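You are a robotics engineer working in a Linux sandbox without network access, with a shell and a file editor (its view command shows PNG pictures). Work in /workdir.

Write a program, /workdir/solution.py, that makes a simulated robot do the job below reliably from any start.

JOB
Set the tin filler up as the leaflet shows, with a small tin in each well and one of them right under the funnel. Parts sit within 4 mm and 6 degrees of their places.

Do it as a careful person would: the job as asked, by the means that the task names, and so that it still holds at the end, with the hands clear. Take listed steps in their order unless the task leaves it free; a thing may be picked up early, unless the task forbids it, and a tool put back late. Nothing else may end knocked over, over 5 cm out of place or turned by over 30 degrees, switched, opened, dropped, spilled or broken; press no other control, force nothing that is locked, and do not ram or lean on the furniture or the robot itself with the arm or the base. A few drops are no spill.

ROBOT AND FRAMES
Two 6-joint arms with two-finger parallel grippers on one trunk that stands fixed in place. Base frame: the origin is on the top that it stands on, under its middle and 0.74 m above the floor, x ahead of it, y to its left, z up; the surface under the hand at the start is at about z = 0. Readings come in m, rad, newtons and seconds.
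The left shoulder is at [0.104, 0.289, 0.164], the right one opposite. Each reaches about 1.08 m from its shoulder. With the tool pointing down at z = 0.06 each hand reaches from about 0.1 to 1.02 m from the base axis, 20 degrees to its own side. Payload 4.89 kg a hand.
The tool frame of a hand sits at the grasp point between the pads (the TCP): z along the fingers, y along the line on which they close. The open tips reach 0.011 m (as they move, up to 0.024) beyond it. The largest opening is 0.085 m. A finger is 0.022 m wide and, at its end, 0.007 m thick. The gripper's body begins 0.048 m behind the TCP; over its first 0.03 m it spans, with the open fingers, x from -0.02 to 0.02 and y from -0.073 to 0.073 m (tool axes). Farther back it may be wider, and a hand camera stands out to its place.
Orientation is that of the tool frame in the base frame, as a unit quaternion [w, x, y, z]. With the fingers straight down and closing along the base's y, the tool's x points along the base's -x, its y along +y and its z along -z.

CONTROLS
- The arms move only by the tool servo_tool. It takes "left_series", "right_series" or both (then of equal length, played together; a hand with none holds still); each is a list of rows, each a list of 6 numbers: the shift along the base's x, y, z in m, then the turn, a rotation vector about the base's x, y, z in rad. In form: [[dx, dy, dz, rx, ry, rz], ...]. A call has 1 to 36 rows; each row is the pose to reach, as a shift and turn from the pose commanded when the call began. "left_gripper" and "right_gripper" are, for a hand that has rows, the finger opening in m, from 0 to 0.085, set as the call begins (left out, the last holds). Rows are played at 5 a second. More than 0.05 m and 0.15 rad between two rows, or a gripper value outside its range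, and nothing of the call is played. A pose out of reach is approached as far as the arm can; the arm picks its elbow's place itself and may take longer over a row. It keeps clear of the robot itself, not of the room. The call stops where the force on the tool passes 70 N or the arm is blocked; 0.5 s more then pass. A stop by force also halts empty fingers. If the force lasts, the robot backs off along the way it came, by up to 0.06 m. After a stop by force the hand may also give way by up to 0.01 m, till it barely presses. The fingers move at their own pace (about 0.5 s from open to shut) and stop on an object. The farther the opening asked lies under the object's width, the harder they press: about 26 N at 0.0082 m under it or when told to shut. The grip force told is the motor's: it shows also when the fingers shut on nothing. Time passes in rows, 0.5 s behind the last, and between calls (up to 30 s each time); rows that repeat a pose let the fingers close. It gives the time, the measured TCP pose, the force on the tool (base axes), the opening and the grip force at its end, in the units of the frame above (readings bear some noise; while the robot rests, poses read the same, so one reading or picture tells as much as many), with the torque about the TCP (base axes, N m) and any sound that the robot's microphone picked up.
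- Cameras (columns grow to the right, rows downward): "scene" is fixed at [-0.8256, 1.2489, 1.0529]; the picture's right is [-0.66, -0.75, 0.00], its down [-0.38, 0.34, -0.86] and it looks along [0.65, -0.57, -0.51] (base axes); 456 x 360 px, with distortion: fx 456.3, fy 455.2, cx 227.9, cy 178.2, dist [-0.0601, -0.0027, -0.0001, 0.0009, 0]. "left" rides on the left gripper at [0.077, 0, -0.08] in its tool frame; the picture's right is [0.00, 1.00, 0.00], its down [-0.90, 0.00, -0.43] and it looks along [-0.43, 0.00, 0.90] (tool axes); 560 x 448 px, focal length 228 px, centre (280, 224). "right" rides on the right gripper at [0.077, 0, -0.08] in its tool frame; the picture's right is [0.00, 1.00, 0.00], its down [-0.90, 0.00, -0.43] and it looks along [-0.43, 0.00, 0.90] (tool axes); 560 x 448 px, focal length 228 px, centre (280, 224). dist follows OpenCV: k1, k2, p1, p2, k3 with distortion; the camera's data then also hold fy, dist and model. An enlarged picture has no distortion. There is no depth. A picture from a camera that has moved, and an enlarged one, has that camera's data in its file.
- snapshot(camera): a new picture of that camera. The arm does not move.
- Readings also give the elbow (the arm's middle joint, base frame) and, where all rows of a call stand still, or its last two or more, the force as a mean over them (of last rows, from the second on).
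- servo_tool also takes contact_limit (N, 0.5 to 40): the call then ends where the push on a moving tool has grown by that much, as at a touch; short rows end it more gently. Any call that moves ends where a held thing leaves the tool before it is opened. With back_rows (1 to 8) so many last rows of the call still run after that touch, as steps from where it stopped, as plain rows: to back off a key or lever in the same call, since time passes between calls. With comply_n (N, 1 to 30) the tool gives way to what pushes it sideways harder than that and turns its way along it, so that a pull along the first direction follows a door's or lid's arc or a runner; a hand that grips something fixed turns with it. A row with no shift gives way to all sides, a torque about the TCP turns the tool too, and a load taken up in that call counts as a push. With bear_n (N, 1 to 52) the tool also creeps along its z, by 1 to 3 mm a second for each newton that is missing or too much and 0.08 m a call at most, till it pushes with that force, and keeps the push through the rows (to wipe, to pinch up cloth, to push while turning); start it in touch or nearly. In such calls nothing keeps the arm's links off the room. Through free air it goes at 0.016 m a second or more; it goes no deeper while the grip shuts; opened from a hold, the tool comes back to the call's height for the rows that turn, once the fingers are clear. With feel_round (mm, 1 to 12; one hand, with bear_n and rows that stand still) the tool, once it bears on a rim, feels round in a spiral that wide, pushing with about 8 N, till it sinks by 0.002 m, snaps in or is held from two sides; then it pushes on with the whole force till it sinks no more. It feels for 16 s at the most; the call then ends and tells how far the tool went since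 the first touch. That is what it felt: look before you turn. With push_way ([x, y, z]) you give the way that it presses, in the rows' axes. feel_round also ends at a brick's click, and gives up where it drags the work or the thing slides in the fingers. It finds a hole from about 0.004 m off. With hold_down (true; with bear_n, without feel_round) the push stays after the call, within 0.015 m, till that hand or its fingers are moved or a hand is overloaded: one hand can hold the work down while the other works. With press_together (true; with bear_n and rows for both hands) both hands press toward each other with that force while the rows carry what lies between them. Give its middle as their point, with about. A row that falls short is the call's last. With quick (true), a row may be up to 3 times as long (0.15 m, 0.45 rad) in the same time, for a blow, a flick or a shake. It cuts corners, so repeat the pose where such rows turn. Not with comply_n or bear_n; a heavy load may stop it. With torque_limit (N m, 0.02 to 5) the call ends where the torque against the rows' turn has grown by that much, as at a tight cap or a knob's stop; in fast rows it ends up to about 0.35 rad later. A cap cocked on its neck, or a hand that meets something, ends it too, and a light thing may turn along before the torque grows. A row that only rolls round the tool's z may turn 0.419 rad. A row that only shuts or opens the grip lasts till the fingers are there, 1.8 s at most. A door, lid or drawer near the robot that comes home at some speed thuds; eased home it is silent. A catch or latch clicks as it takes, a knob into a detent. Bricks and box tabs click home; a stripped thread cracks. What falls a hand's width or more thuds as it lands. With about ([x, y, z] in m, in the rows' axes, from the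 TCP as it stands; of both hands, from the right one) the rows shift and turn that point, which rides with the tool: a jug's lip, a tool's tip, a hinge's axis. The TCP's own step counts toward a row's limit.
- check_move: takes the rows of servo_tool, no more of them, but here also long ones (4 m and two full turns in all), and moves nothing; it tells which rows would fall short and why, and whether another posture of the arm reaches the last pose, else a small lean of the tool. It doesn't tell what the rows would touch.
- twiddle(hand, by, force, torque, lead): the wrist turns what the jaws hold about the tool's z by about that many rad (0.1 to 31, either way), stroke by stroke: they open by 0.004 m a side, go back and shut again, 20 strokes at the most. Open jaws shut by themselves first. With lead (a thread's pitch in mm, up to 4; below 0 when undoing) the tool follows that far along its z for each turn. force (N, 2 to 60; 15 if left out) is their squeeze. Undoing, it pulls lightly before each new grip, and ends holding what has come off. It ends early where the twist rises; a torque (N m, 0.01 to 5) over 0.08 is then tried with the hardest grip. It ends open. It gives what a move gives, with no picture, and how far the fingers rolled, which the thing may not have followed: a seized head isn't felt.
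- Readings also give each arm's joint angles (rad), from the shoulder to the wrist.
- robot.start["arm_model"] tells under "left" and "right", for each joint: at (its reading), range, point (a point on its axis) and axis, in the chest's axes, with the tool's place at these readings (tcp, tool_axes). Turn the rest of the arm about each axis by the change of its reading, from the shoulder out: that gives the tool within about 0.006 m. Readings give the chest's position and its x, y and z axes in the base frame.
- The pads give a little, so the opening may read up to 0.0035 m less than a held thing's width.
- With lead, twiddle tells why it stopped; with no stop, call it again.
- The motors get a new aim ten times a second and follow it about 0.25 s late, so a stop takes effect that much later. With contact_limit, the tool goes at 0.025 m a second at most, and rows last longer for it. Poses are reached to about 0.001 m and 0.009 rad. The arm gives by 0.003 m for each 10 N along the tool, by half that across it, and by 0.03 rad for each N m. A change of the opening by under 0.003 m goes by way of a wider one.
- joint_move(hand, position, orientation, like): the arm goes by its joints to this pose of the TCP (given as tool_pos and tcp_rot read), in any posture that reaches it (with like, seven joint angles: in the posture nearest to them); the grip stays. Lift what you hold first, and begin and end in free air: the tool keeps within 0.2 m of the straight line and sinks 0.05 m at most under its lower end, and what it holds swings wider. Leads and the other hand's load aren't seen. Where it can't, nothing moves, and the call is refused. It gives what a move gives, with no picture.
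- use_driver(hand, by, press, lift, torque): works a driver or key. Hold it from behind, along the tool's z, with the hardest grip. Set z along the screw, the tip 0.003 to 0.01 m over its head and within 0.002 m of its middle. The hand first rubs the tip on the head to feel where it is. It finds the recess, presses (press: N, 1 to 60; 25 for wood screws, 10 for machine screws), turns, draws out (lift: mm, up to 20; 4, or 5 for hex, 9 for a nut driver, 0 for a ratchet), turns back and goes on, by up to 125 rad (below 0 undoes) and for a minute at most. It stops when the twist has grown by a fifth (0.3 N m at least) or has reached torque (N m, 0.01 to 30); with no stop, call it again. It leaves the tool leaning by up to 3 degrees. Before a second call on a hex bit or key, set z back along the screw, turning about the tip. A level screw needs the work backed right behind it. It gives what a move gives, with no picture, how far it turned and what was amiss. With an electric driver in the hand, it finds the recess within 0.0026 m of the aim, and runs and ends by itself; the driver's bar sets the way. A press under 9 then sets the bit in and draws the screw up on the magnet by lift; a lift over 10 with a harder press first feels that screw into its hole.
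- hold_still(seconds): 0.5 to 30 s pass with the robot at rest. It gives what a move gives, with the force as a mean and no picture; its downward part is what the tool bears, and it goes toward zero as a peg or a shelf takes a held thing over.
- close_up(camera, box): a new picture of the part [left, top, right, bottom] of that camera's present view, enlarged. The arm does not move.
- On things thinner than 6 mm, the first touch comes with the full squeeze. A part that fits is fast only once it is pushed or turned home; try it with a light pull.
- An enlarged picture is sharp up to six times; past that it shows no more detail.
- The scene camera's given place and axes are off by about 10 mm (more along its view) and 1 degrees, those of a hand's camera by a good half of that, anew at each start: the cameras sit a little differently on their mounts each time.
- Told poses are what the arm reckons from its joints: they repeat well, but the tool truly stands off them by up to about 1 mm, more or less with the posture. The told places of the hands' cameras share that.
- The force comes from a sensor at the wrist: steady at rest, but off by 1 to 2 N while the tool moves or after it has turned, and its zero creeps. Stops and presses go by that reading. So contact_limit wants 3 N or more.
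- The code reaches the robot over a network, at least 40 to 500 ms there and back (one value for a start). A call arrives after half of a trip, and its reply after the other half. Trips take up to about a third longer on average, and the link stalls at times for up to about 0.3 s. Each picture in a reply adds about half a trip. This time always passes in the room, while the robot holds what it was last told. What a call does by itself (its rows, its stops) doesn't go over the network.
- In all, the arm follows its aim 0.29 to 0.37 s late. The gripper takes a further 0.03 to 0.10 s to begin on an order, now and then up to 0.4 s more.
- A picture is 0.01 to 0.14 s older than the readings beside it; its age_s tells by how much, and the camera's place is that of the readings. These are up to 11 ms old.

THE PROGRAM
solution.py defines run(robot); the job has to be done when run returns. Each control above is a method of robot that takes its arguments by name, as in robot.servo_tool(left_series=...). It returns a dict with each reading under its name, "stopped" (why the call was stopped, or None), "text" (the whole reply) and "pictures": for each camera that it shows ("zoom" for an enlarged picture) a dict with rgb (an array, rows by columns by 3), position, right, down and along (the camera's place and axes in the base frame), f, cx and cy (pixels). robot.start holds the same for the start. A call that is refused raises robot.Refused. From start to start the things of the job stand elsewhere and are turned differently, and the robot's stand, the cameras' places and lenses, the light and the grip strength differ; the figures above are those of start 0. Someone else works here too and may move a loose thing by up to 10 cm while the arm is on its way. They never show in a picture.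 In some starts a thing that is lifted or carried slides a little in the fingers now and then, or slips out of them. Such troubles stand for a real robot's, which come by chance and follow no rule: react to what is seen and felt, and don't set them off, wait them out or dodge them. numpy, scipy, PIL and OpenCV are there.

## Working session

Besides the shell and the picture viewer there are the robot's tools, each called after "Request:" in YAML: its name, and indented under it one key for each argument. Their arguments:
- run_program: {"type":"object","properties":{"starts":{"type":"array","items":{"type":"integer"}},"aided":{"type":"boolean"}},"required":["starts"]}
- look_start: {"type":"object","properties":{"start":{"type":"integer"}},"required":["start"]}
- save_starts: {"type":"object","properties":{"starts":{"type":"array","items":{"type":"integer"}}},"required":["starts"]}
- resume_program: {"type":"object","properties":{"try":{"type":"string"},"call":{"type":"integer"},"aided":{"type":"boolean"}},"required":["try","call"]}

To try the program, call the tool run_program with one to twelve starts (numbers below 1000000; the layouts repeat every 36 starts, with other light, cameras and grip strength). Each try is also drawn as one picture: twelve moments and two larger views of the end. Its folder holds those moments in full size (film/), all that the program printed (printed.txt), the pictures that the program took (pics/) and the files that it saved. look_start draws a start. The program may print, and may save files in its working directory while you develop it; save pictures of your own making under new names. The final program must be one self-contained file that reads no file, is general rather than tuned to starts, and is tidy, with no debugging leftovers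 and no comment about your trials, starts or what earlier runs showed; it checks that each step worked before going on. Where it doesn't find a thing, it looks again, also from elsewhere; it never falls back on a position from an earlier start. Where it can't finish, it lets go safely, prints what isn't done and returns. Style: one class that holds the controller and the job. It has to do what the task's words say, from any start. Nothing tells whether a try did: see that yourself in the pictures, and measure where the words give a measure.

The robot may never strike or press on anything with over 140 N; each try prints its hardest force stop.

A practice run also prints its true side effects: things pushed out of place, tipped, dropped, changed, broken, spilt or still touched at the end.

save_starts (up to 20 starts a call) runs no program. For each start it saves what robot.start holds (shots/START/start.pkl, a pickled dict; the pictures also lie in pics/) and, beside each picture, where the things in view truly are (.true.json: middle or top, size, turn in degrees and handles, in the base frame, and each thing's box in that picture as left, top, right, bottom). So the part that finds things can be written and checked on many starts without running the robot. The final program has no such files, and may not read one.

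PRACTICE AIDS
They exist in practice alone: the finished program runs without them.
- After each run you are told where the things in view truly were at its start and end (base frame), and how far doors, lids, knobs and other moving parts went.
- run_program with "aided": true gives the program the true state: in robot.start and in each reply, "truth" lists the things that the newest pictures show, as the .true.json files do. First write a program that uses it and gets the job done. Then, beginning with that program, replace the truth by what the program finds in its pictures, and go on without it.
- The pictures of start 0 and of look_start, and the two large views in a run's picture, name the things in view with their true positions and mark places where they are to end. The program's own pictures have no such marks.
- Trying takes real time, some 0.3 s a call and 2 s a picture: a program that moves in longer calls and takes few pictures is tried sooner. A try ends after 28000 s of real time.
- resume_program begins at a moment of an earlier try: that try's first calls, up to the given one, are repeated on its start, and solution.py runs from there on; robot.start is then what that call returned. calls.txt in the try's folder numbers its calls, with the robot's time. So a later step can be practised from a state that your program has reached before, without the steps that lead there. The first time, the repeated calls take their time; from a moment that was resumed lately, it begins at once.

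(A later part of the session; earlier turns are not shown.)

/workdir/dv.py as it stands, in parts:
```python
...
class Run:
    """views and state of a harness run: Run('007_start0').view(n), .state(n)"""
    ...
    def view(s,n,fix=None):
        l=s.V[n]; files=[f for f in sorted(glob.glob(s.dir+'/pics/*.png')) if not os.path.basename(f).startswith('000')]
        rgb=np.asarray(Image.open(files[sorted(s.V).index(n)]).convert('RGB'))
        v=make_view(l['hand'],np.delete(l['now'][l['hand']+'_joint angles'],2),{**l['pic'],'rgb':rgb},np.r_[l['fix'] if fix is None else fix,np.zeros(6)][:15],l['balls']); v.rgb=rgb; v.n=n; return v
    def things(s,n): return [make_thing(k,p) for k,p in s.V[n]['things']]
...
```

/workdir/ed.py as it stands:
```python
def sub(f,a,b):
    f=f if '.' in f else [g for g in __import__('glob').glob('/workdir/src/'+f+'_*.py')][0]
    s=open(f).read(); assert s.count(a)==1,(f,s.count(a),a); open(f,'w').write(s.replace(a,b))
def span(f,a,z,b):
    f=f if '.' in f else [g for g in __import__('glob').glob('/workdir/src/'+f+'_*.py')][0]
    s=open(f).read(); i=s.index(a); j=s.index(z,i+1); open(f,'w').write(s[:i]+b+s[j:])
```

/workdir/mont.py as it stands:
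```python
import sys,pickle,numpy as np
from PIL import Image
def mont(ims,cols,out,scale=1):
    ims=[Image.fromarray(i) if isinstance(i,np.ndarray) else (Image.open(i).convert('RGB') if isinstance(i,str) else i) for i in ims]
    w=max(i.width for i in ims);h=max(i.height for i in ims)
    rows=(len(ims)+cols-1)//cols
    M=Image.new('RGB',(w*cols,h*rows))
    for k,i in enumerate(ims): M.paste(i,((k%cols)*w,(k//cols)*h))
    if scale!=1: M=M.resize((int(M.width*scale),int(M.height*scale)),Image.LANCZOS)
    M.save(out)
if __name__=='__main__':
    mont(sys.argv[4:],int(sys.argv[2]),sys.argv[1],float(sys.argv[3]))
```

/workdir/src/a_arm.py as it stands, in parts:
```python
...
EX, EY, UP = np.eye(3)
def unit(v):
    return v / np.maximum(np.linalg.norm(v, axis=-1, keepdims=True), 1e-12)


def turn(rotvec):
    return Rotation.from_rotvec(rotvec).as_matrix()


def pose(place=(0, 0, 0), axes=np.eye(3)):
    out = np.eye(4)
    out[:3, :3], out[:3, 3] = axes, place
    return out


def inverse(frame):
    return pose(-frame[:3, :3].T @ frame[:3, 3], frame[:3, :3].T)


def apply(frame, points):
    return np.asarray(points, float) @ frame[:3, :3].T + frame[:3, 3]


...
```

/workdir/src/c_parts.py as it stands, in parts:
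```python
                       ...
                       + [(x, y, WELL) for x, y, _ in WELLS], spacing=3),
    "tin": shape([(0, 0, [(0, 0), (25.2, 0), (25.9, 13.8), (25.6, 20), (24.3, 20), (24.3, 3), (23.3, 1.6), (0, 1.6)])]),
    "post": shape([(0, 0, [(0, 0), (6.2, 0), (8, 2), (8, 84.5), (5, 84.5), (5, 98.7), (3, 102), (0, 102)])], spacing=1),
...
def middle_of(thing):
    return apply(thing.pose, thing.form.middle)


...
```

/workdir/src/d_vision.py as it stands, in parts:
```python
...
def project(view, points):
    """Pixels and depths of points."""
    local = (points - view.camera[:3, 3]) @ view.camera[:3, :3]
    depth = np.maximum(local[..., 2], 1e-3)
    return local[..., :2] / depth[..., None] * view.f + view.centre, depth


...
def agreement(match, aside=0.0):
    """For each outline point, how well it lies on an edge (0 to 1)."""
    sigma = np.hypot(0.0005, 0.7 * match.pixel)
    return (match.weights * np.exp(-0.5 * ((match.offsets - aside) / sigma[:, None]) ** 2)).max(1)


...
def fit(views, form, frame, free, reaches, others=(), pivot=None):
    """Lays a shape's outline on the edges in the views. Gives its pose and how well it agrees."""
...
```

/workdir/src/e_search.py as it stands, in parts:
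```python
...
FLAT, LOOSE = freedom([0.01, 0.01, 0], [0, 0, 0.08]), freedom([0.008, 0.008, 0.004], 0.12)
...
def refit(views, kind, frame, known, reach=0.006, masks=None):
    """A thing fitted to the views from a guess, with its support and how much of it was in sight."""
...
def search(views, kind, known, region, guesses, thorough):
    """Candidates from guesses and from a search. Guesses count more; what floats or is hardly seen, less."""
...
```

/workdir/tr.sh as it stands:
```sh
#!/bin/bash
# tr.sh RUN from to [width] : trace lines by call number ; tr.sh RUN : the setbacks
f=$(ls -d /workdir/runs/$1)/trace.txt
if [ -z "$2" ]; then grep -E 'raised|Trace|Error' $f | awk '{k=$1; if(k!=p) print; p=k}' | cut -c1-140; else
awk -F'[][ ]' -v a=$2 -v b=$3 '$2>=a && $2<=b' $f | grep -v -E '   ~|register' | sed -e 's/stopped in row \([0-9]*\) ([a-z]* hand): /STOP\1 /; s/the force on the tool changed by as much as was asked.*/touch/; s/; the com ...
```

View /workdir/v/a.png

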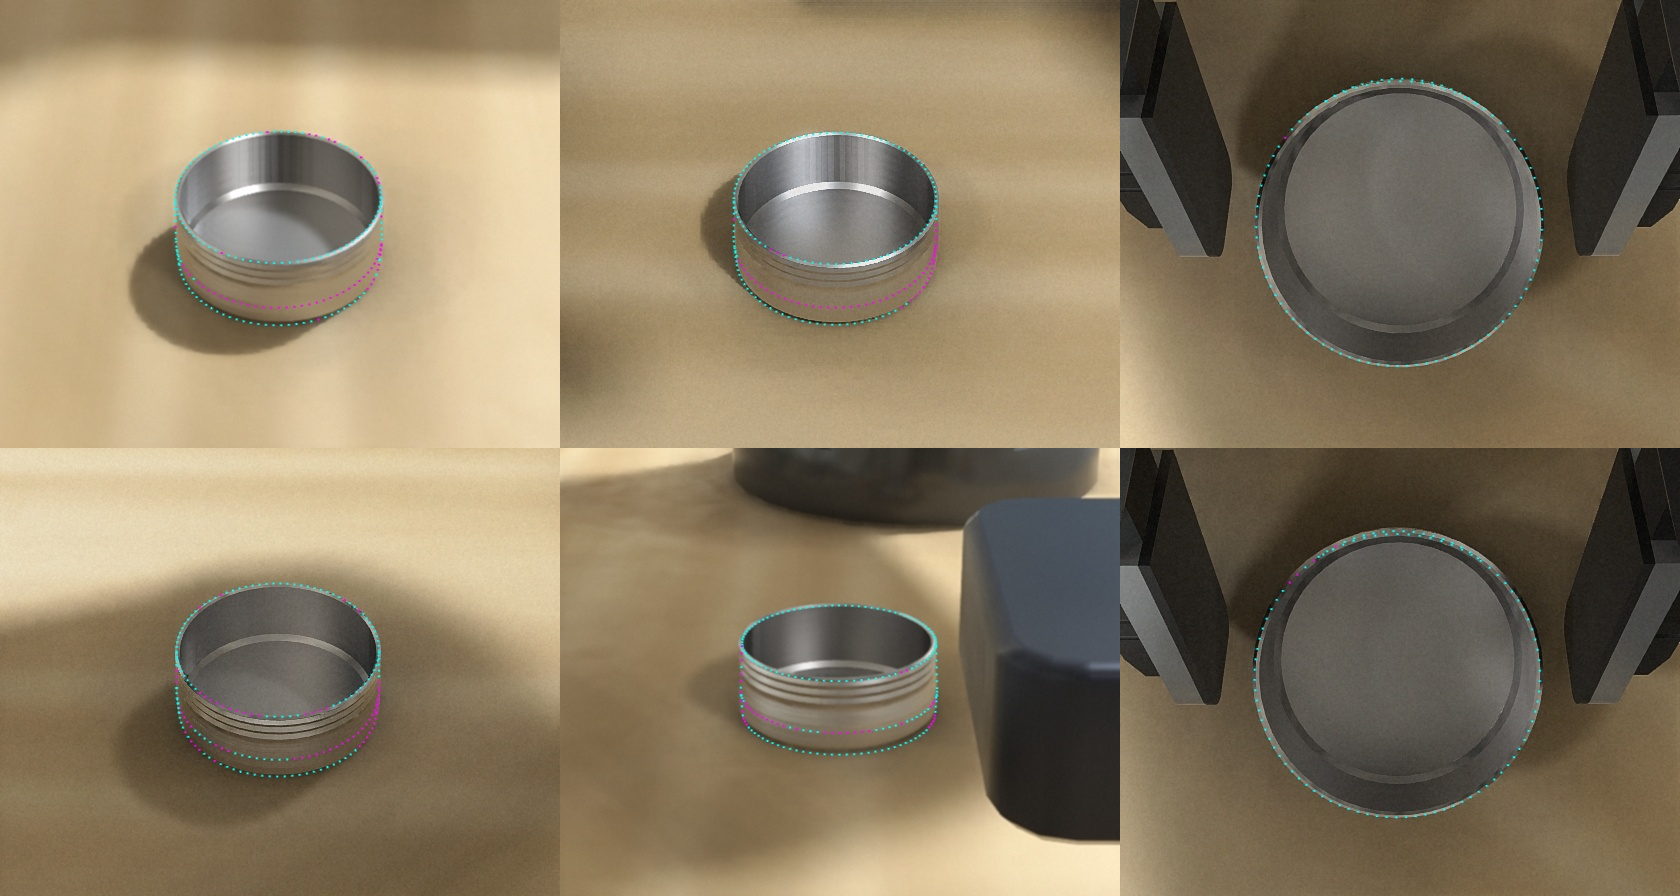

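```bash
cd /workdir; cat src/d_vision.py src/e_search.py
```

```text
# ---------------------------------------------------------------- pictures and fitting

FOCAL, PICTURE = 227.6, np.array([560, 448])
# A fix holds a camera's shift and turn on its mount, the shift of the whole arm and the offsets of its joints.
# Its spreads: of the mount alone, of all three, and of what the calibration leaves over at any one posture.
MOUNT_SPREAD = np.r_[0.004, 0.004, 0.01, np.repeat([0.008, 0, 0, 0], 3)]
ARM_SPREAD = MOUNT_SPREAD + np.repeat([0, 0, 0.0005, 0.001, 0.001], 3)
POSTURE_SPREAD = np.repeat([0.0008, 0.001, 0, 0, 0], 3)
NO_FIX = np.zeros(15)


def true_pose(hand, joints, told, fix):
    """Where something that rides on a hand is, given the told joint angles and its told pose."""
    before, after = arm_chain(hand, [joints, joints + fix[9:]])[0]
    return shifted(after @ inverse(before) @ told, fix[6:9])


def true_camera(hand, joints, told, fix):
    return true_pose(hand, joints, told @ stepped(pose(), fix[:6]), fix)


def set_fix(view, fix):
    view.fix, view.camera = fix, true_camera(view.hand, view.joints, view.told, fix)


def make_view(hand, joints, picture, fix, robot_balls):
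    """A picture with its camera, its tones (brightness, red-green, yellow-blue) and its edge tensor."""
    told = pose(picture["position"], Rotation.from_matrix(
        np.column_stack([picture["right"], picture["down"], picture["along"]])).as_matrix())
    red, green, blue = cv2.split(np.log(cv2.GaussianBlur(np.float32(picture["rgb"]), (0, 0), 0.9) + 20))
    tone = cv2.merge([(red + green + blue) / 3, red - green, (red + green) / 2 - blue])
    gx, gy = (cv2.Scharr(tone * np.float32([1, 1.5, 1.5]), -1, *way) / 32 for way in ((1, 0), (0, 1)))
    tensor = cv2.merge([(gx * gx).sum(2), (gx * gy).sum(2), (gy * gy).sum(2)])
    grain = np.sqrt(np.percentile(tensor[::3, ::3, 0] + tensor[::3, ::3, 2], 40))
    slopes = np.transpose([difference(told, true_camera(hand, joints, told, 1e-5 * way)) for way in np.eye(len(fix))])
    view = Record(hand=hand, joints=joints, told=told, slopes=slopes / 1e-5, tone=tone, tensor=tensor, grain=grain,
                  f=picture["f"], centre=np.array([picture["cx"], picture["cy"]]) - 0.5, robot_balls=robot_balls)
    set_fix(view, fix)
    mask_robot(view)
    return view


def mask_robot(view):
    """Works out for each pixel the depth up to which the robot leaves it in sight."""
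    view.sight, view.ridges = np.full(view.tone.shape[:2], 9, np.float32), None
    centres, radii = apply(inverse(view.camera), view.robot_balls[:, :3]), view.robot_balls[:, 3] * 1.05 + 0.001
    ring = np.array([heading(a) for a in np.linspace(0, 2 * np.pi, 14)[1:]])
    for index in np.argsort(-centres[:, 2]):
        centre, radius = centres[index], radii[index]
        away = np.linalg.norm(centre)
        if centre[2] > 0.005 and away > 1.2 * radius:
            rim = centre + ring @ swing(UP, centre / away).T * radius / np.sqrt(1 - (radius / away) ** 2)
            rim = rim[:, :2] / np.maximum(rim[:, 2:], 0.01) * view.f + view.centre
            cv2.fillConvexPoly(view.sight, rim.round().astype(np.int32), max(centre[2] - radius, 0))
    view.sight[:3] = view.sight[-3:] = view.sight[:, :3] = view.sight[:, -3:] = 0


def project(view, points):
    """Pixels and depths of points."""
    local = (points - view.camera[:3, 3]) @ view.camera[:3, :3]
    depth = np.maximum(local[..., 2], 1e-3)
    return local[..., :2] / depth[..., None] * view.f + view.centre, depth


def lookup(image, pixels):
    """The values of the nearest pixels; those of the border for what lies outside."""
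    columns = np.clip(pixels[..., 0] + 0.5, 0, image.shape[1] - 1).astype(int)
    return image[np.clip(pixels[..., 1] + 0.5, 0, image.shape[0] - 1).astype(int), columns]


def in_sight(view, points):
    pixels, depth = project(view, points)
    return lookup(view.sight, pixels) > depth


def edge_weight(view, strength):
    """0 for the picture's grain, towards 1 for a clear edge."""
    excess = np.maximum(strength - 1.5 * view.grain, 0) ** 2
    return excess / (excess + (0.004 + 1.5 * view.grain) ** 2)


def hidden(things, points, eye):
    """Which points the things hide from the eye."""
    out, rays = np.zeros(len(points), bool), unit(points - eye)
    for thing in things:
        near = ~out & (np.linalg.norm(np.cross(middle_of(thing) - eye, rays), axis=1) < thing.form.radius)
        if near.any():
            back = inverse(thing.pose)
            out[near] = blocked(thing.form, apply(back, points[near]), apply(back, eye), 0.003)
    return out


def edge_matches(view, form, frame, reach, others=(), most=500):
    """For each visible outline point: the picture's edges across it, as offsets in m and weights."""
    if not in_sight(view, apply(frame, form.skin[::7])).any():
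        return None
    eye = view.camera[:3, 3]
    local, tangents = outline(form, apply(inverse(frame), eye))
    points, tangents = apply(frame, local), tangents @ frame[:3, :3].T
    keep = np.flatnonzero(in_sight(view, points))
    keep = keep[np.linalg.norm(np.cross(tangents[keep], unit(points[keep] - eye)), axis=1) > 0.3]
    thinning = len(keep) // most + 1
    keep = keep[::thinning]
    keep = keep[~hidden(others, points[keep], eye)]
    if len(keep) < 8:
        return None
    points, tangents = points[keep], tangents[keep]
    pixels, depth = project(view, points)
    along = unit(project(view, points + 1e-4 * tangents)[0] - pixels)
    across = along[:, ::-1] * [1, -1]
    normals = unit(np.cross(tangents, points - eye))
    scale = ((project(view, points + 1e-4 * normals)[0] - pixels) * across).sum(1) / 1e-4
    span = int(min(reach * np.median(np.abs(scale)) + 3, 60))
    line = (pixels[:, None] + np.arange(-span, span + 1)[:, None] * across[:, None]).astype(np.float32)
    xx, xy, yy = cv2.split(cv2.remap(view.tensor, line, None, cv2.INTER_LINEAR))
    nx, ny = across.T[:, :, None]
    power = np.maximum(xx * nx * nx + 2 * xy * nx * ny + yy * ny * ny, 0)
    strength = np.sqrt(power)
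    weight = edge_weight(view, strength) * (power / (xx + yy + 1e-12)) ** 6 * (lookup(view.sight, line) > depth[:, None])
    before, at, after = strength[:, :-2], strength[:, 1:-1], strength[:, 2:]
    weight = weight[:, 1:-1] * ((at > before) & (at >= after))
    offset = np.arange(1 - span, span) + np.clip((after - before) / np.maximum(4 * at - 2 * before - 2 * after, 1e-9), -1, 1)
    best = np.argsort(-weight * (1 - 0.5 * np.abs(offset) / span), axis=1)[:, :5]
    return Record(points=points, local=local[keep], normals=normals, pixel=1 / np.abs(scale), pixels=pixels,
                  offsets=np.take_along_axis(offset, best, 1) / scale[:, None],
                  weights=np.take_along_axis(weight, best, 1), share=len(keep) * thinning / len(local))


def levers(match, about):
    """How far each outline point moves across the outline with a shift, and with a turn about a point."""
    return np.c_[match.normals, np.cross(match.points - about, match.normals)]


def solve_matches(matches, slopes, pull, reach, starts=1):
    """The step, in units of its prior spread, that lays the most outline points on edges."""
    offsets, weights, pixel = (np.concatenate([getattr(m, key) for m in matches]).astype(np.float32)
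                               for key in ("offsets", "weights", "pixel"))
    count = slopes.shape[1]
    spread = np.linalg.cholesky(np.linalg.inv(slopes.T @ slopes / (len(slopes) * (0.25 * reach) ** 2) + np.eye(count)))
    steps = np.random.default_rng(0).normal(size=(starts, count)) @ spread.T
    steps[0] = 0
    finest = np.hypot(0.00025, 0.5 * pixel)
    for width in np.geomspace(reach * (0.4 if starts == 1 else 0.2), 0.0001, 14):
        sigma = np.hypot(width, finest).astype(np.float32)
        miss = (offsets - (steps @ slopes.T).astype(np.float32)[:, :, None]) / sigma[:, None]
        likely = weights * np.exp(-0.5 * np.minimum(miss * miss, 60))
        total = likely.sum(2)
        scale = 0.2 / ((total + 0.3) * sigma ** 2)
        normal = (slopes.T * (total * scale)[:, None]) @ slopes + np.eye(count)
        steps = np.linalg.solve(normal, (((likely * offsets).sum(2) * scale) @ slopes - pull)[..., None])[..., 0]
    return steps[np.argmax(likely.max(2).sum(1) - ((steps + pull) ** 2).sum(1))]


def agreement(match, aside=0.0):
    """For each outline point, how well it lies on an edge (0 to 1)."""
    sigma = np.hypot(0.0005, 0.7 * match.pixel)
    return (match.weights * np.exp(-0.5 * ((match.offsets - aside) / sigma[:, None]) ** 2)).max(1)


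def freedom(shift, spin, axes=np.eye(3)):
    """The spreads of a pose along and about three axes, as columns of steps."""
    spreads = np.r_[np.ones(3) * shift, np.ones(3) * spin]
    return (np.kron(np.eye(2), axes) * spreads)[:, spreads > 0]


def fit(views, form, frame, free, reaches, others=(), pivot=None):
    """Lays a shape's outline on the edges in the views. Gives its pose and how well it agrees."""
    gone = np.zeros(free.shape[1])
    pivot = form.middle if pivot is None else apply(inverse(frame), pivot)
    most = max(150, 1500 // max(len(views), 1))
    for reach in (*reaches, None):
        found = [edge_matches(view, form, frame, reach or 0.003, others, most) for view in views]
        matches = [match for match in found if match]
        if not matches:
            return Record(pose=frame, score=0.0, share=0.0, matches=found)
        if reach is None:
            return Record(pose=frame, score=np.concatenate([agreement(m) for m in matches]).mean(),
                          share=sum(m.share for m in matches), matches=found)
        about = apply(frame, pivot)
        slopes = np.concatenate([levers(match, about) for match in matches]) @ free
        step = solve_matches(matches, slopes, gone, reach, 16 if reach > 0.002 else 1)
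        gone += step
        frame = shifted(pose((free @ step)[:3], turn((free @ step)[3:])) @ shifted(frame, -about), about)


def fit_cameras(views, things, spread, thing_free, reaches, others=()):
    """Corrects the fix of each hand's views, and the things' poses, so that they agree."""
    ends = np.cumsum([0] + [len(spread)] * 2 + [thing_free.shape[1]] * len(things))
    columns = [slice(first, last) for first, last in zip(ends, ends[1:])]
    gone = np.zeros(ends[-1])
    for reach in reaches:
        matches, slopes = [], []
        for view, (thing, own) in itertools.product(views, zip(things, columns[2:])):
            match = edge_matches(view, thing.form, thing.pose, reach, [*without(things, thing), *others], 300)
            if match:
                rows = np.zeros((len(match.points), len(gone)))
                rows[:, columns[HANDS.index(view.hand)]] = -levers(match, view.camera[:3, 3]) @ view.slopes * spread
                rows[:, own] = levers(match, thing.pose[:3, 3]) @ thing_free
                matches.append(match)
                slopes.append(rows)
        if not matches:
            return
        step = solve_matches(matches, np.concatenate(slopes), gone, reach)
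        gone += step
        for thing, own in zip(things, columns[2:]):
            thing.pose = stepped(thing.pose, thing_free @ step[own])
        for view in views:
            set_fix(view, view.fix + spread * step[columns[HANDS.index(view.hand)]])

# ---------------------------------------------------------------- searching

BINS = 12
FIXED, SNUG = freedom(0, 0), freedom([0.0012, 0.0012, 0.0003], [0, 0, 0.04])
FLAT, LOOSE = freedom([0.01, 0.01, 0], [0, 0, 0.08]), freedom([0.008, 0.008, 0.004], 0.12)
TABLE = np.array([[-0.04, -0.52], [0.68, 0.62]])
# How each thing may rest: usual and rare tilts, step and period of its turn (degrees), step of its place (m).
RESTING = {
    "plate": ([0], [], 6, 180, 0.014), "base": ([0], [], 5, 360, 0.01), "leaflet": ([-62.5], [], 4, 40, 0.01),
    "grey tray": ([0], [], 5, 360, 0.01), "black tray": ([0], [], 5, 180, 0.01),
    "turntable": ([0], [], 10, 120, 0.007), "bridge": ([0, -8, 8], [-18, 18, -28, 28], 5, 180, 0.008),
    "tin": ([0], [20, 90, 160, 180], 15, 360, 0.004), "post": ([0], [75, 90, 105], 8, 360, 0.004),
    "funnel": ([0, 64, 76, 95], [25, 45, 115, 180], 15, 360, 0.007),
    "plunger": ([0, 73, 90, 123], [25, 50, 105, 150, 180], 12, 360, 0.006),
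}


def sketches(form, count=64):
    """A few outline points and tangents: of a round shape from each angle to its axis, else from above."""
    if form.sketches is None:
        form.sketches = []
        for angle in np.radians(np.arange(0, 181, 6)) if form.round else [0.02]:
            points, tangents = outline(form, form.middle + 0.45 * np.array([np.sin(angle), 0, np.cos(angle)]))
            form.sketches.append(np.c_[points, tangents][np.linspace(0, len(points) - 1, count).astype(int)])
        form.sketches = np.array(form.sketches, np.float32)
    return form.sketches


def ridges(view):
    """The crests of a view's edges: pixels, weights and direction bins."""
    if view.ridges is None:
        xx, xy, yy = cv2.split(view.tensor)
        strength = np.sqrt(xx + yy)
        rows, columns = np.nonzero((edge_weight(view, strength) > 0.25) & (view.sight > 1))
        angle = np.arctan2(2 * xy[rows, columns], (xx - yy)[rows, columns]) / 2
        pixels, across, crest = np.c_[columns, rows], np.c_[np.cos(angle), np.sin(angle)], strength[rows, columns]
        keep = (crest >= lookup(strength, pixels + across)) & (crest > lookup(strength, pixels - across))
        view.ridges = pixels[keep], edge_weight(view, crest[keep]), (angle[keep] / np.pi + 0.5) * BINS
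    return view.ridges


def coloured(view, kind):
    """The pixels that may belong to this kind of thing, judged by their colour."""
    redness, yellowness = view.tone[..., 1], view.tone[..., 2]
    if kind == "bridge":
        return redness > 0.55
    if kind == "turntable":
        return redness < -0.1
    return (np.abs(redness) < 0.4) & (yellowness < 0.8)


def explained(view, things):
    """The pixels on the outlines of things that are already known."""
    mask = np.zeros(view.sight.shape, np.uint8)
    for thing in things:
        if in_sight(view, skin_of(thing)[::7]).any():
            points, tangents = outline(thing.form, apply(inverse(thing.pose), view.camera[:3, 3]))
            keep = in_sight(view, apply(thing.pose, points))
            ends = [project(view, apply(thing.pose, (points + side * thing.form.spacing * tangents)[keep]))[0]
                    for side in (-0.5, 0.5)]
            strokes = np.stack(ends, 1).round().astype(np.int32)
            cv2.polylines(mask, strokes, False, 1, 3)
            if thing.kind == "leaflet":
                pixels, depth = project(view, apply(thing.pose, thing.form.points))
                cv2.fillConvexPoly(mask, cv2.convexHull(pixels[depth > 0.02].astype(np.int32)), 1)
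    return mask > 0


def evidence_map(view, allowed, tolerance):
    """At half size and for each direction: how much the view speaks for an outline passing there."""
    pixels, weights, directions = (part[lookup(allowed, ridges(view)[0])] for part in ridges(view))
    height, width = (np.array(view.sight.shape) + 1) // 2
    size = 2 * int(tolerance / 2 + 0.3) + 1
    layers = np.zeros((BINS, height, width), np.float32)
    for number, layer in enumerate(layers):
        off = np.abs((directions - number + BINS / 2) % BINS - BINS / 2)
        near = off < 1.6
        np.maximum.at(layer, (pixels[near, 1] // 2, pixels[near, 0] // 2), weights[near] * np.minimum(1.8 - off[near], 1))
        layer[:] = cv2.blur(cv2.dilate(layer, cv2.getStructuringElement(cv2.MORPH_ELLIPSE, (size, size))), (3, 3))
    layers -= 0.2 + 0.8 * cv2.blur(layers.mean(0), (9, 9))
    return (layers * 100 * (view.sight[::2, ::2] > 1)).astype(np.int8)


def resting_poses(kind, tilts, height):
    """Poses of a thing that rests with its middle above the origin."""
    form, (step, period) = FORMS[kind], RESTING[kind][2:4]
    poses = []
    for tilt in tilts:
        leaning = turn(EY * np.radians(tilt))
        lift = height - (form.skin @ leaning[2]).min()
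        for yaw in [0] if form.round and tilt % 180 == 0 else np.arange(0, period, step) - period // 2:
            axes = turn(UP * np.radians(yaw)) @ leaning
            poses.append(pose(np.r_[-(axes @ form.middle)[:2], lift], axes))
    return np.array(poses)


def rough_search(views, masks, kind, poses, region, count):
    """The most likely poses of a thing, from a grid of places and the given orientations."""
    form, step, pad = FORMS[kind], RESTING[kind][4], 100
    cells = np.array(list(itertools.product(*(np.arange(a + 3 * step, b + 3 * step, 6 * step) for a, b in zip(*region)), [0])))
    within = np.array(list(itertools.product(*[(np.arange(6) - 2.5) * step] * 2, [0])))
    middles = poses[:, :3, :3] @ form.middle + poses[:, :3, 3]
    votes = np.zeros((len(poses), len(cells), len(within)), np.int32)
    for view, mask in zip(views, masks):
        pixels, depth = project(view, cells + middles.mean(0))
        rim = 0.5 * form.radius / 0.4 * view.f
        seen = np.flatnonzero((np.abs(pixels - PICTURE / 2) < PICTURE / 2 + min(rim, pad)).all(1) & (depth > 0.1))
        if not len(seen):
            continue
        allowed = (cv2.dilate(coloured(view, kind).astype(np.uint8), np.ones((7, 7))) > 0) & ~mask
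        layers = np.pad(evidence_map(view, allowed, 0.7 * step * view.f / np.median(depth[seen])), ((0,), (pad,), (pad,)))
        strides = np.array([1, layers.shape[2]])
        for number, (frame, middle) in enumerate(zip(poses, middles)):
            axes, sketch = np.broadcast_to(frame[:3, :3], (len(seen), 3, 3)), sketches(form)
            if form.round:
                toward = unit(view.camera[:3, 3] - cells[seen] - middle)
                sideways = unit(np.cross(frame[:3, 2], toward))
                axes = np.stack([np.cross(sideways, frame[:3, 2]), sideways, axes[:, :, 2]], 2)
                sketch = sketch[np.round(np.degrees(np.arccos(toward @ frame[:3, 2])) / 6).astype(int)]
            centres = (cells[seen] + middle)[:, None]
            points = centres + (sketch[..., :3] - form.middle) @ axes.transpose(0, 2, 1)
            spots = project(view, points)[0]
            along = project(view, points + 0.001 * sketch[..., 3:] @ axes.transpose(0, 2, 1))[0] - spots
            bins = np.round(np.arctan2(along[..., 1], along[..., 0]) / np.pi * BINS).astype(int) % BINS
            offsets = np.round((spots - project(view, centres)[0]) / 2).astype(int) @ strides + bins * layers[0].size
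            places = (np.round(project(view, centres + within)[0] / 2 - 0.25).astype(int) + pad) @ strides
            votes[number, seen] += layers.take(offsets[:, :, None] + places[:, None], mode="clip").sum(1, dtype=np.int16)
    order = np.argsort(-votes.max(2), axis=None)[:60 * count]
    found = []
    for number, cell in zip(*np.unravel_index(order, votes.shape[:2])):
        frame = shifted(poses[number], cells[cell] + within[votes[number, cell].argmax()])
        axis = 2 if form.round else 0
        if all(np.linalg.norm(apply(frame, form.middle) - apply(other, form.middle)) > 0.02
               or frame[:3, axis] @ other[:3, axis] < 0.8 for other in found):
            found.append(frame)
        if len(found) == count:
            break
    return found


def support(views, masks, kind, result):
    """How clearly a fitted outline lies on edges of the right colour that nothing else explains."""
    gain, weight = 0.0, 0.0
    for view, mask, match in zip(views, masks, result.matches):
        if match:
            fitting = cv2.dilate(coloured(view, kind).astype(np.uint8), np.ones((7, 7)))
            counts = np.where(lookup(mask, match.pixels), 0.2, 1.0)
            chance = (agreement(match, -0.003) + agreement(match, 0.003)) / 2
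            excess = (agreement(match) - 0.5 * chance) * lookup(fitting, match.pixels) * counts ** 2
            gain, weight = gain + excess.mean() * match.share, weight + counts.mean() * match.share
    return gain / (weight + 0.4)


def upright_axes(frame):
    """The axes of a round thing, turned about its own axis so that y is level."""
    axis = frame[:3, 2]
    return turn(UP * np.arctan2(axis[1], axis[0])) @ turn(EY * tilt_of(frame))


def refit(views, kind, frame, known, reach=0.006, masks=None):
    """A thing fitted to the views from a guess, with its support and how much of it was in sight."""
    form = FORMS[kind]
    masks = masks or [explained(view, known) for view in views]
    result = fit(views, form, frame, FLAT if kind in FIXTURES else LOOSE, (reach, 0.003, 0.0015), known)
    best = support(views, masks, kind, result)
    place = result.pose[:3, 3]
    if kind in ("tin", "turntable") and tilt_of(result.pose) < 0.15:
        points = np.concatenate([[place * (1 - UP)], *map(skin_of, known)])
        below = points[(np.linalg.norm((points - place)[:, :2], axis=1) < 0.004) & (points[:, 2] < place[2] + 0.006)]
        level = pose([*place[:2], below[:, 2].max(initial=0)], turn(UP * yaw_of(result.pose)))
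        level = fit(views, form, level, FLAT, (0.003, 0.0015), known)
        if support(views, masks, kind, level) > 0.85 * best:
            result = level
    frame = pose(result.pose[:3, 3], upright_axes(result.pose)) if form.round else result.pose
    return Record(kind=kind, form=form, pose=frame, support=best, share=result.share)


def search(views, kind, known, region, guesses, thorough):
    """Candidates from guesses and from a search. Guesses count more; what floats or is hardly seen, less."""
    masks = [explained(view, known) for view in views]
    usual, rare = RESTING[kind][:2]
    heights = [0] if kind in FIXTURES else [0.004, 0.016, 0.03] if thorough else [0.004]
    frames = [frame for height in heights for frame in
              rough_search(views, masks, kind, resting_poses(kind, usual + rare * thorough, height), region, 7)]
    found = [refit(views, kind, frame, known, 1.2 * RESTING[kind][4], masks) for frame in [*guesses, *frames]]
    ground = cKDTree(np.concatenate([*map(skin_of, known)]), balanced_tree=False)
    for number, thing in enumerate(found):
        lowest = skin_of(thing)[:, 2].min()
        afloat = lowest < -0.008 or min(lowest, ground.query(skin_of(thing)[::3], distance_upper_bound=0.01)[0].min()) > 0.008
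        thing.support += 0.05 * (number < len(guesses)) - 0.04 * max(2 - thing.share, 0) - 0.08 * afloat
    return [thing for number, thing in enumerate(found) if number < len(guesses)
            or (np.abs(middle_of(thing)[:2] - region.mean(0)) < np.ptp(region, axis=0) / 2 + 0.01).all()]


def locate_base(wide, close):
    """Finds the base, or None, in views of cameras whose mounts are not known yet; corrects the views by it."""
    masks = [explained(view, []) for view in wide]
    for guess in rough_search(wide, masks, "plate", resting_poses("plate", [0], 0.002), TABLE, 10):
        plate = make_thing("plate", guess)
        for view in wide + close:
            set_fix(view, NO_FIX)
        fit_cameras(wide + close, [plate], MOUNT_SPREAD, FLAT, (0.045, 0.03, 0.02, 0.012, 0.006, 0.003, 0.0015))
        ways = plate.pose @ spins(180) @ pose(-FORMS["base"].middle * EY)
        base = max((refit(close, "base", frame, [], 0.002) for frame in ways), key=lambda thing: thing.support)
        if base.support > 0.32:
            return base
    return None
```

```bash
cd /workdir; cat > t31.py <<'E'
import glob,re,numpy as np
for f in sorted(glob.glob('runs/0[1-9]*_start*/trace.txt')):
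    out=[]; L=open(f).read().split('\n'); kind=None; i=0; incarry=False; best={}
    for l in L:
        m=re.search(r'\] plan (\w+).*take',l)
        if m: kind=m.group(1)
        if l.endswith('] carry'): incarry=True; best={}; t0=int(l.split()[1][:-1]); out.append(kind[:3])
        m=re.search(r'\] fit \w+ \[(\d+).*sup ([\d.]+).*moved \[([^\]]*)\] err\[([^\]]*)\] T([\d.]+)',l)
        if incarry and m:
            best.setdefault(m.group(1),[]).append((float(m.group(2)),np.linalg.norm(np.array(m.group(3).split(),float))))
        if incarry and ('let_go' in l or 'raised' in l):
            incarry=False
            for k,v in best.items():
                if len(v)>1 or v[0][1]>4: out[-1]+=f'(n{len(v)},{v[-1][1]:.0f})'
            if 'slipped' in l or 'caught' in l: out[-1]+=f'!SLIP{int(l.split()[1][:-1])-t0}s'
    s=' '.join(out)
    if '(' in s or '!' in s: print(f[5:-10],s)
E
python3 t31.py; ./tr.sh 020_start88 317 319; ./tr.sh 020_start88 465 468
```

```text
010_start1 tur tin tin tin pos pos bri(n1,6) fun!SLIP3s fun plu
010_start10 tur tin tin tin(n77,6) tin tin fun pos pos bri fun plu
010_start2 tur tin tin tin pos pos bri fun plu plu(n77,3)(n77,2)
010_start3 tur tin tin tin tin pos pos bri(n77,6) fun plu pos!SLIP6s pos pos bri(n77,8)(n77,4) fun fun plu plu plu
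010_start4 tur tin tin tin pos pos bri fun plu plu(n3,14)(n1,15)(n1,15)(n23,6) fun fun(n77,4)(n77,3)
011_start13 tur tin tin tin pos(n77,7) pos(n77,3) bri fun plu
011_start14 tur tin tin tin pos pos bri fun plu(n67,2)
011_start4 tur tin tin tin pos pos bri!SLIP5s bri fun plu!SLIP9s plu
011_start5 tur tin tin tin pos pos(n77,2) bri(n1,7) fun(n2,8) plu
011_start9 tur tin tin tin pos(n2,2)(n1,11) pos bri(n77,3)(n77,2)(n13,2) fun plu
015_start11 tur tin tin tin tin(n77,5)(n76,10)(n77,6)(n75,5)(n76,2) tin fun fun pos pos bri(n77,2)(n76,3) fun plu
015_start16 tur tin tin tin fun pos pos bri(n77,3)(n77,6) fun plu
015_start18 tur tin(n1,7) tin tin tin pos pos bri fun plu
015_start19 tur!SLIP8s tur tin tin tin pos pos bri(n77,3)(n77,2) fun!SLIP5s fun plu
015_start21 tur tin tin tin pos pos bri(n3,9) fun plu plu
016_start20 tur tin tin tin pos pos bri!SLIP4s bri fun plu
016_start22 tur tin tin tin tin tin!SLIP3s tin tin tin(n77,3)!SLIP34s pos pos(n77,5)(n77,3) bri fun plu!SLIP12s plu
016_start24 tur tin tin tin tin(n73,6)(n76,9)(n76,5) tin(n1,6) tin pos pos bri fun plu
016_start25 tur tin tin tin pos pos bri fun plu(n67,4)
017_start64 tur!SLIP4s tur!SLIP5s tur tin tin tin tin tin pos pos bri fun plu(n73,10)
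017_start65 tur tin tin tin pos pos bri(n77,7) fun plu
017_start66 tur tin tin tin!SLIP12s tin tin(n1,4) tin pos pos bri fun plu
017_start68 tur tin tin!SLIP14s tin tin pos pos bri(n77,7) fun plu
017_start69 tur(n1,5) tin tin tin pos pos pos pos pos(n1,5)(n77,3) pos pos(n23,5)(n77,1)
019_start43 tur tin tin tin tin!SLIP11s tin tin tin(n77,3) pos pos bri(n77,5) fun plu(n1,7)
019_start69 tur(n77,7)(n77,4)(n77,2)(n77,4) tin tin tin pos pos bri(n77,5)(n77,3)(n77,3) fun plu(n77,7)
019_start71 tur tin tin tin tin pos pos bri(n77,5) fun plu
020_start38 tur tin tin tin pos pos bri(n77,1)(n77,4) fun
020_start69 tur tin tin tin pos pos bri(n45,7) fun plu(n2,8)
020_start83 tur tin tin tin fun pos pos bri(n77,3) fun plu
020_start88 tur tin tin tin!SLIP4s tin tin!SLIP12s tin!SLIP5s tin!SLIP3s tin tin tin(n77,7) tin!SLIP11s
[317 778s] . l 1 [-0. -0.2 0. ] {L7, G0.064} lag [-0.1 -0.2 -0.1 -1. 4.4 0.3] F [0.1 0. 0. ] w64.5 g0.0 
[318 780s] . l 3 [0. 0. 0.] {G0.043} lag [0. 0. -0.1 0. 0. 0. ] F [0.2 0.4 0.1] w51.7 g39.1 
[318 780s] carry
[319 783s] . l 17 [0.2 0.2 80. ] {L18} lag [0.3 0.5 18.3 -1.4 -6.3 -0.6] F [-0.3 -0.3 0. ] w42.8 g0.0 STOP15 the held thing left the tool
[319 783s] lose raised Setback('a tin slipped out of the fingers')
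[319 783s] rise raised Setback('a tin slipped out of the fingers')
[319 783s] carry raised Setback('a tin slipped out of the fingers')
[319 783s] do_step raised Setback('a tin slipped out of the fingers')
[465 1143s] . r 3 [0. 0. 0.] {G0.043} lag [0. 0. -0.1 -6.9 -4. -0. ] F [0. 0.1 0.1] w51.2 g39.9 
[465 1143s] carry
[466 1147s] . r 17 [-0. -0.1 80. ] {L18} lag [0.2 -0.2 0.2 3.7 2.4 1.3] F [0. -0.1 -0.9] w51.2 g39.7 
[467 1151s] . l 17 [-334.4 398. 360.3] {G0.085} lag [0.1 0. -0.3 3.5 0.2 4.8] F [6.2 -6.2 -0.5] w85.3 g0.0 
[468 1154s] . r 15 [-77.6 368.8 21. ] {} lag [-88.3 216.1 5.3 3. -6.4 419.7] F [0.4 -0.6 0.7] w43.3 g0.0 STOP8 the held thing left the tool
[468 1154s] lose raised Setback('a tin slipped out of the fingers')
[468 1154s] travel raised Setback('a tin slipped out of the fingers')
[468 1154s] carry raised Setback('a tin slipped out of the fingers')
[468 1154s] do_step raised Setback('a tin slipped out of the fingers')
[468 1154s] finish
```

```bash
cd /workdir; cat > t32.py <<'E'
from dv import *
# map of edge agreement for circles (r,z) inside the tin
def pairs(run):
    import re
    for l in open(f'runs/{run}/trace.txt'):
        m=re.search(r'refit tin \[(\d+), (\d+)\].*T([\d.]+)/(\d+)',l)
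        if m: yield int(m.group(1)),int(m.group(2)),float(m.group(3)),int(m.group(4))
if __name__=='__main__':
  rs=np.arange(20,26.1,0.4); zs=np.arange(-1,6.1,0.5); acc=np.zeros((len(zs),len(rs))); cnt=0
  for run in ('020_start88','020_start38','020_start69'):
    R=Run(run)
    for a,b,T,tt in pairs(run):
        if tt!=0: continue
        V=[R.view(a),R.view(b)]; th=R.things(b)
        c=[x for x in R.V[b]['truth'] if x['name']=='small tin']
        c=min(c,key=lambda x:np.linalg.norm(project(V[1],np.array(x['centre']))[0]-[280,224]))['centre']
        known=[t for t in th if np.linalg.norm(middle_of(t)-c)>0.008]
        t=refit(V,'tin',pose(np.array(c)-[0,0,0.01]),known)
        for v in V:
            eye=apply(inverse(t.pose),v.camera[:3,3]); ang=np.linspace(0,2*np.pi,120)
            for i,z in enumerate(zs):
                for j,r in enumerate(rs):
                    p=np.c_[r*np.cos(ang),r*np.sin(ang),0*ang+z]/1000
                    ray=eye-p; top=p+ray*((0.02-p[:,2])/ray[:,2])[:,None]; ok=np.hypot(*top.T[:2])<0.0225
                    if ok.sum()<5: continue
                    px=project(v,apply(t.pose,p))[0]; al=unit(np.gradient(px,axis=0)); nx,ny=al[ok,1],-al[ok,0]
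                    xx,xy,yy=cv2.remap(v.tensor,px[ok][None].astype(np.float32),None,cv2.INTER_LINEAR)[0].T
                    acc[i,j]+=np.sqrt(np.maximum(xx*nx*nx+2*xy*nx*ny+yy*ny*ny,0)).mean()
            cnt+=1
  print('    ',rs.round(1))
  for z,row in zip(zs,acc): print('%4.1f'%z,(row/cnt*1000).round())
E
python3 t32.py
```

```text
     [20.  20.4 20.8 21.2 21.6 22.  22.4 22.8 23.2 23.6 24.  24.4 24.8 25.2 25.6 26. ]
-1.0 [ 8.  8.  8.  8.  8.  8.  8.  8.  9. 10. 14. 19. 24. 30. 33. 38.]
-0.5 [ 8.  8.  8.  8.  8.  8.  8.  8.  9. 12. 18. 24. 33. 38. 40. 42.]
 0.0 [ 8.  8.  8.  8.  8.  8.  8.  9. 10. 14. 24. 36. 44. 43. 39. 36.]
 0.5 [ 8.  8.  8.  8.  9.  9.  9.  9. 11. 20. 39. 53. 46. 35. 30. 35.]
 1.0 [ 8.  8.  8.  9.  9.  9.  9.  9. 16. 40. 61. 52. 31. 24. 30. 45.]
 1.5 [ 8.  8.  9.  9.  9.  9.  9. 16. 39. 66. 57. 29. 17. 24. 44. 59.]
 2.0 [ 8.  8.  9.  9.  9. 11. 20. 39. 62. 59. 28. 13. 18. 41. 67. 63.]
 2.5 [ 9.  9.  9. 11. 15. 24. 39. 53. 54. 31. 13. 15. 37. 72. 73. 43.]
 3.0 [10. 11. 13. 18. 28. 38. 44. 44. 33. 17. 16. 36. 72. 80. 45. 19.]
 3.5 [13. 15. 20. 29. 36. 36. 35. 32. 24. 21. 37. 68. 80. 47. 17. 10.]
 4.0 [15. 21. 29. 33. 31. 30. 29. 28. 30. 40. 60. 73. 50. 18.  9.  8.]
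 4.5 [23. 30. 31. 27. 27. 29. 30. 37. 45. 53. 61. 50. 23. 10.  8.  8.]
 5.0 [29. 29. 25. 25. 29. 31. 38. 46. 48. 50. 46. 29. 13.  8.  8.  8.]
 5.5 [27. 24. 24. 28. 32. 38. 44. 44. 43. 41. 32. 19. 10.  8.  8.  8.]
 6.0 [22. 23. 27. 32. 38. 40. 39. 39. 38. 32. 24. 13.  8.  8.  8.  8.]
```

```bash
cd /workdir; sed -e 's/rs=np.arange(20,26.1,0.4); zs=np.arange(-1,6.1,0.5)/rs=np.arange(23.4,27.1,0.25); zs=np.arange(18,21.6,0.5)/; s/<0.0225/<1/' t32.py > t33.py; python3 t33.py
```

```text
     [23.4 23.6 23.9 24.2 24.4 24.6 24.9 25.2 25.4 25.6 25.9 26.2 26.4 26.6 26.9]
18.0 [ 34.  40.  47.  53.  61.  73.  84.  96. 106. 108. 104. 102.  98.  93.  85.]
18.5 [ 32.  38.  46.  57.  69.  83.  96. 105. 111. 119. 121. 116. 107.  97.  81.]
19.0 [ 25.  33.  46.  65.  87. 103. 109. 110. 114. 123. 133. 129. 111.  86.  66.]
19.5 [ 19.  28.  49.  83. 114. 121. 101.  96. 127. 155. 151. 120.  85.  62.  49.]
20.0 [ 27.  38.  58.  87. 111. 116. 107. 109. 140. 167. 145.  95.  59.  43.  37.]
20.5 [ 41.  51.  64.  78.  93. 109. 128. 133. 133. 134. 114.  79.  53.  41.  34.]
21.0 [ 50.  60.  70.  78.  88. 103. 118. 121. 112. 102.  92.  75.  56.  45.  39.]
21.5 [61. 68. 73. 76. 81. 89. 94. 94. 90. 82. 78. 73. 62. 50. 42.]
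```

```bash
cd /workdir; cat > e1.py <<'E'
from ed import *
sub('c','(25.6, 20), (24.3, 20), (24.3, 3), (23.3, 1.6), (0, 1.6)]','(25.6, 20), (24.6, 20), (24.8, 3), (23.6, 1.5), (0, 1.5)]')
sub('e','''def upright_axes(frame):''','''def floor_seen(result):
    """How clearly the edges round a tin's inner floor show; below 0 where they should show and do not."""
    return sum(np.mean((agreement(match) - 0.3) * (np.abs(match.local[:, 2] - 0.002) < 0.0015)) * match.share
               for match in result.matches if match)


def upright_axes(frame):''')
E
python3 e1.py; cat > t34.py <<'E'
from dv import *
import re
FLIP=pose(0.02*UP,turn(np.pi*EY))
for run in sys.argv[1:]:
    R=Run(run); out=[]; done=set()
    for l in open(f'runs/{run}/trace.txt'):
        m=re.search(r'refit tin \[([\d, ]+)\]',l)
        if not m or m.group(1) in done: continue
        done.add(m.group(1)); ns=eval(m.group(1)+','); V=[R.view(n) for n in ns]; th=R.things(ns[-1])
        cs=[x for x in R.V[ns[-1]]['truth'] if x['name']=='small tin']
        cs=sorted(cs,key=lambda x:np.linalg.norm(project(V[-1],np.array(x['centre']))[0]-[280,224]))[:1 if len(ns)==2 else 3]
        for c in cs:
            known=[t for t in th if np.linalg.norm(middle_of(t)-c['centre'])>0.012]
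            if c['tilt']<3: g=[pose(np.array(c['centre'])-[0,0,0.01])]
            else: g=[pose(c['centre'],turn(UP*a)@turn(EY*np.radians(c['tilt'])))@pose(-0.01*UP) for a in np.arange(0,6.28,0.3)]
            t=max((refit(V,'tin',f,known) for f in g),key=lambda t:t.support)
            a,b=[fit(V,t.form,f,LOOSE,(0.0015,),known) for f in (t.pose,t.pose@FLIP)]
            out.append(f"{'' if c['tilt']<3 else 'T%d:'%c['tilt']}{'*'*(len(ns)>2)}{floor_seen(a)*100:.0f}/{floor_seen(b)*100:.0f}(s{t.support*100:.0f})")
    print(run,*out,flush=True)
E
python3 t34.py 020_start88 020_start38 020_start83 019_start43 016_start22 > p1.txt & python3 t34.py 020_start69 017_start66 017_start68 019_start71 015_start11 019_start70 > p2.txt; wait; cat p1.txt p2.txt
```

```text
020_start88 16/3(s52) 13/2(s42) 14/2(s52) 19/2(s44) 13/3(s52) 15/4(s54) *4/2(s32) *4/1(s33) *-2/-1(s17) 13/3(s53) 15/2(s54) *10/1(s31) *5/1(s34) *-1/-0(s25) 12/6(s51) T90:9/2(s48) T90:9/2(s48) 14/1(s51) *14/1(s36) *6/2(s36) *-2/-1(s26) 13/4(s50) 14/2(s51) *14/2(s35) *10/2(s39) *-2/1(s22) 13/2(s50) 20/3(s57) *7/2(s33) *7/0(s34) *0/0(s8) 15/4(s52) *12/1(s35) *7/2(s38) *-2/-0(s22) 14/2(s50) T90:11/1(s48) T90:10/2(s48) T180:2/-12(s47) T180:4/-13(s47)
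020_start38 15/4(s53) 19/2(s47) 13/4(s53) 19/2(s47) 13/2(s47) 10/2(s47) *8/1(s30) *8/1(s36) *-0/-1(s11) 11/3(s48) 19/2(s43) *10/2(s35) *12/2(s35) *2/2(s36) *-1/-1(s35) *3/5(s37) *5/3(s40) *4/2(s35) *7/-1(s36) *3/0(s41) *-1/-0(s36) *8/2(s45) *5/5(s41) *-1/-1(s37) *5/5(s38) *4/4(s39) *-0/-2(s36) *5/4(s38) *3/3(s39) *5/3(s36) *6/-2(s35) *2/-1(s41) *-3/-1(s37) *5/3(s39) *5/4(s40)
020_start83 16/2(s55) 19/6(s50) 17/2(s58) 12/2(s45) 20/2(s58) 17/5(s46) *13/1(s36) *8/2(s37) *8/2(s40) *1/0(s35) *17/6(s39) *9/2(s40)
019_start43 18/3(s55) 16/2(s43) 14/1(s51) 15/1(s53) 20/2(s57) 11/2(s45) 14/4(s48) 13/2(s51) *6/1(s31) *8/2(s33) *-3/-1(s25) 13/1(s50) 12/4(s51) *7/0(s37) *6/2(s31) *-0/-2(s23) 13/3(s41) T90:6/-4(s46) T90:12/0(s49) T180:5/-8(s51) T180:1/-14(s50) T180:2/-11(s37) *6/2(s30) T180:*2/-19(s35) *12/2(s36) *3/-1(s39) *2/2(s40) T180:*5/-12(s30) T180:3/-10(s48)
016_start22 16/1(s56) 16/3(s42) 14/2(s54) 13/2(s52) 18/2(s55) 19/3(s43) 17/2(s53) 14/6(s55) 18/2(s53) 20/2(s56) *16/2(s34) *14/3(s32) *-2/-2(s24) 21/3(s55) T90:8/3(s49) T90:-2/-3(s42) T180:2/-12(s50) T180:3/-12(s51) T180:2/-12(s50) T180:*2/-19(s31) *13/2(s33) *16/2(s36) T180:2/-11(s48) *14/2(s35) *20/1(s37) T180:*1/-19(s30) T180:1/-11(s49) *-3/0(s37) *10/3(s43) T180:*1/-16(s37) T180:*4/-11(s38) *4/2(s37) *7/0(s41)
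020_start69 19/3(s56) 14/2(s46) 21/2(s56) 21/6(s51) 17/2(s57) 17/6(s47) *12/1(s35) *10/2(s36) *9/1(s40) *2/3(s35) *11/5(s43) *9/6(s43)
017_start66 12/2(s54) 16/2(s46) 16/2(s53) 14/6(s54) *6/1(s34) *0/0(s0) *-0/-2(s27) 11/2(s50) T90:13/3(s54) T90:12/3(s52) T9:17/3(s54) *11/2(s32) *-1/-0(s18) T9:*0/0(s0) T9:17/2(s52) 11/2(s43) 15/2(s53) 16/2(s54) 18/3(s55) 19/1(s46) *10/2(s32) *12/2(s31) *11/1(s33) *-2/2(s37) *2/-2(s36) *5/-3(s35)
017_start68 11/2(s47) 11/6(s44) 15/3(s53) *11/1(s43) *-1/0(s13) *0/-1(s26) 17/2(s55) *11/2(s41) *0/0(s0) *-0/-1(s24) 15/2(s52) 8/2(s43) *6/2(s35) *-1/-1(s25) *-1/-2(s31) 10/3(s48) 16/2(s41) 12/2(s50) 15/5(s52) *13/2(s30) *6/1(s32) *-0/1(s30) 9/2(s42) 16/2(s45) *7/1(s35) *8/2(s31) *9/3(s29) *6/2(s35) *2/2(s31) *3/5(s40)
019_start71 15/2(s51) 15/2(s45) 12/2(s49) 14/2(s41) 9/2(s50) 12/1(s51) 14/3(s52) 13/2(s43) *1/2(s30) *3/2(s35) *4/2(s27) *1/-0(s36) *2/-4(s34) *-1/-2(s36)
015_start11 13/4(s52) 16/2(s49) 12/5(s51) 15/5(s52) *7/1(s37) *-2/0(s23) *-1/-2(s22) 10/3(s51) T90:1/9(s42) T90:12/1(s46) T180:3/-12(s48) T180:3/-12(s44) T180:1/-13(s37) T180:1/-11(s47) 17/2(s53) 13/2(s43) T180:*1/-20(s27) *-2/1(s34) *4/1(s29) *2/1(s33) T180:*1/-19(s34) *4/1(s36) T180:*-0/-10(s14) *8/1(s38) *6/-0(s38) T180:4/-11(s44)
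019_start70 13/2(s54) 20/6(s50) 19/2(s56) 21/2(s47) 16/4(s53) 17/2(s46) *8/2(s33) *8/1(s36) *6/1(s38) *5/-2(s36) *11/2(s39) *16/3(s40)
```

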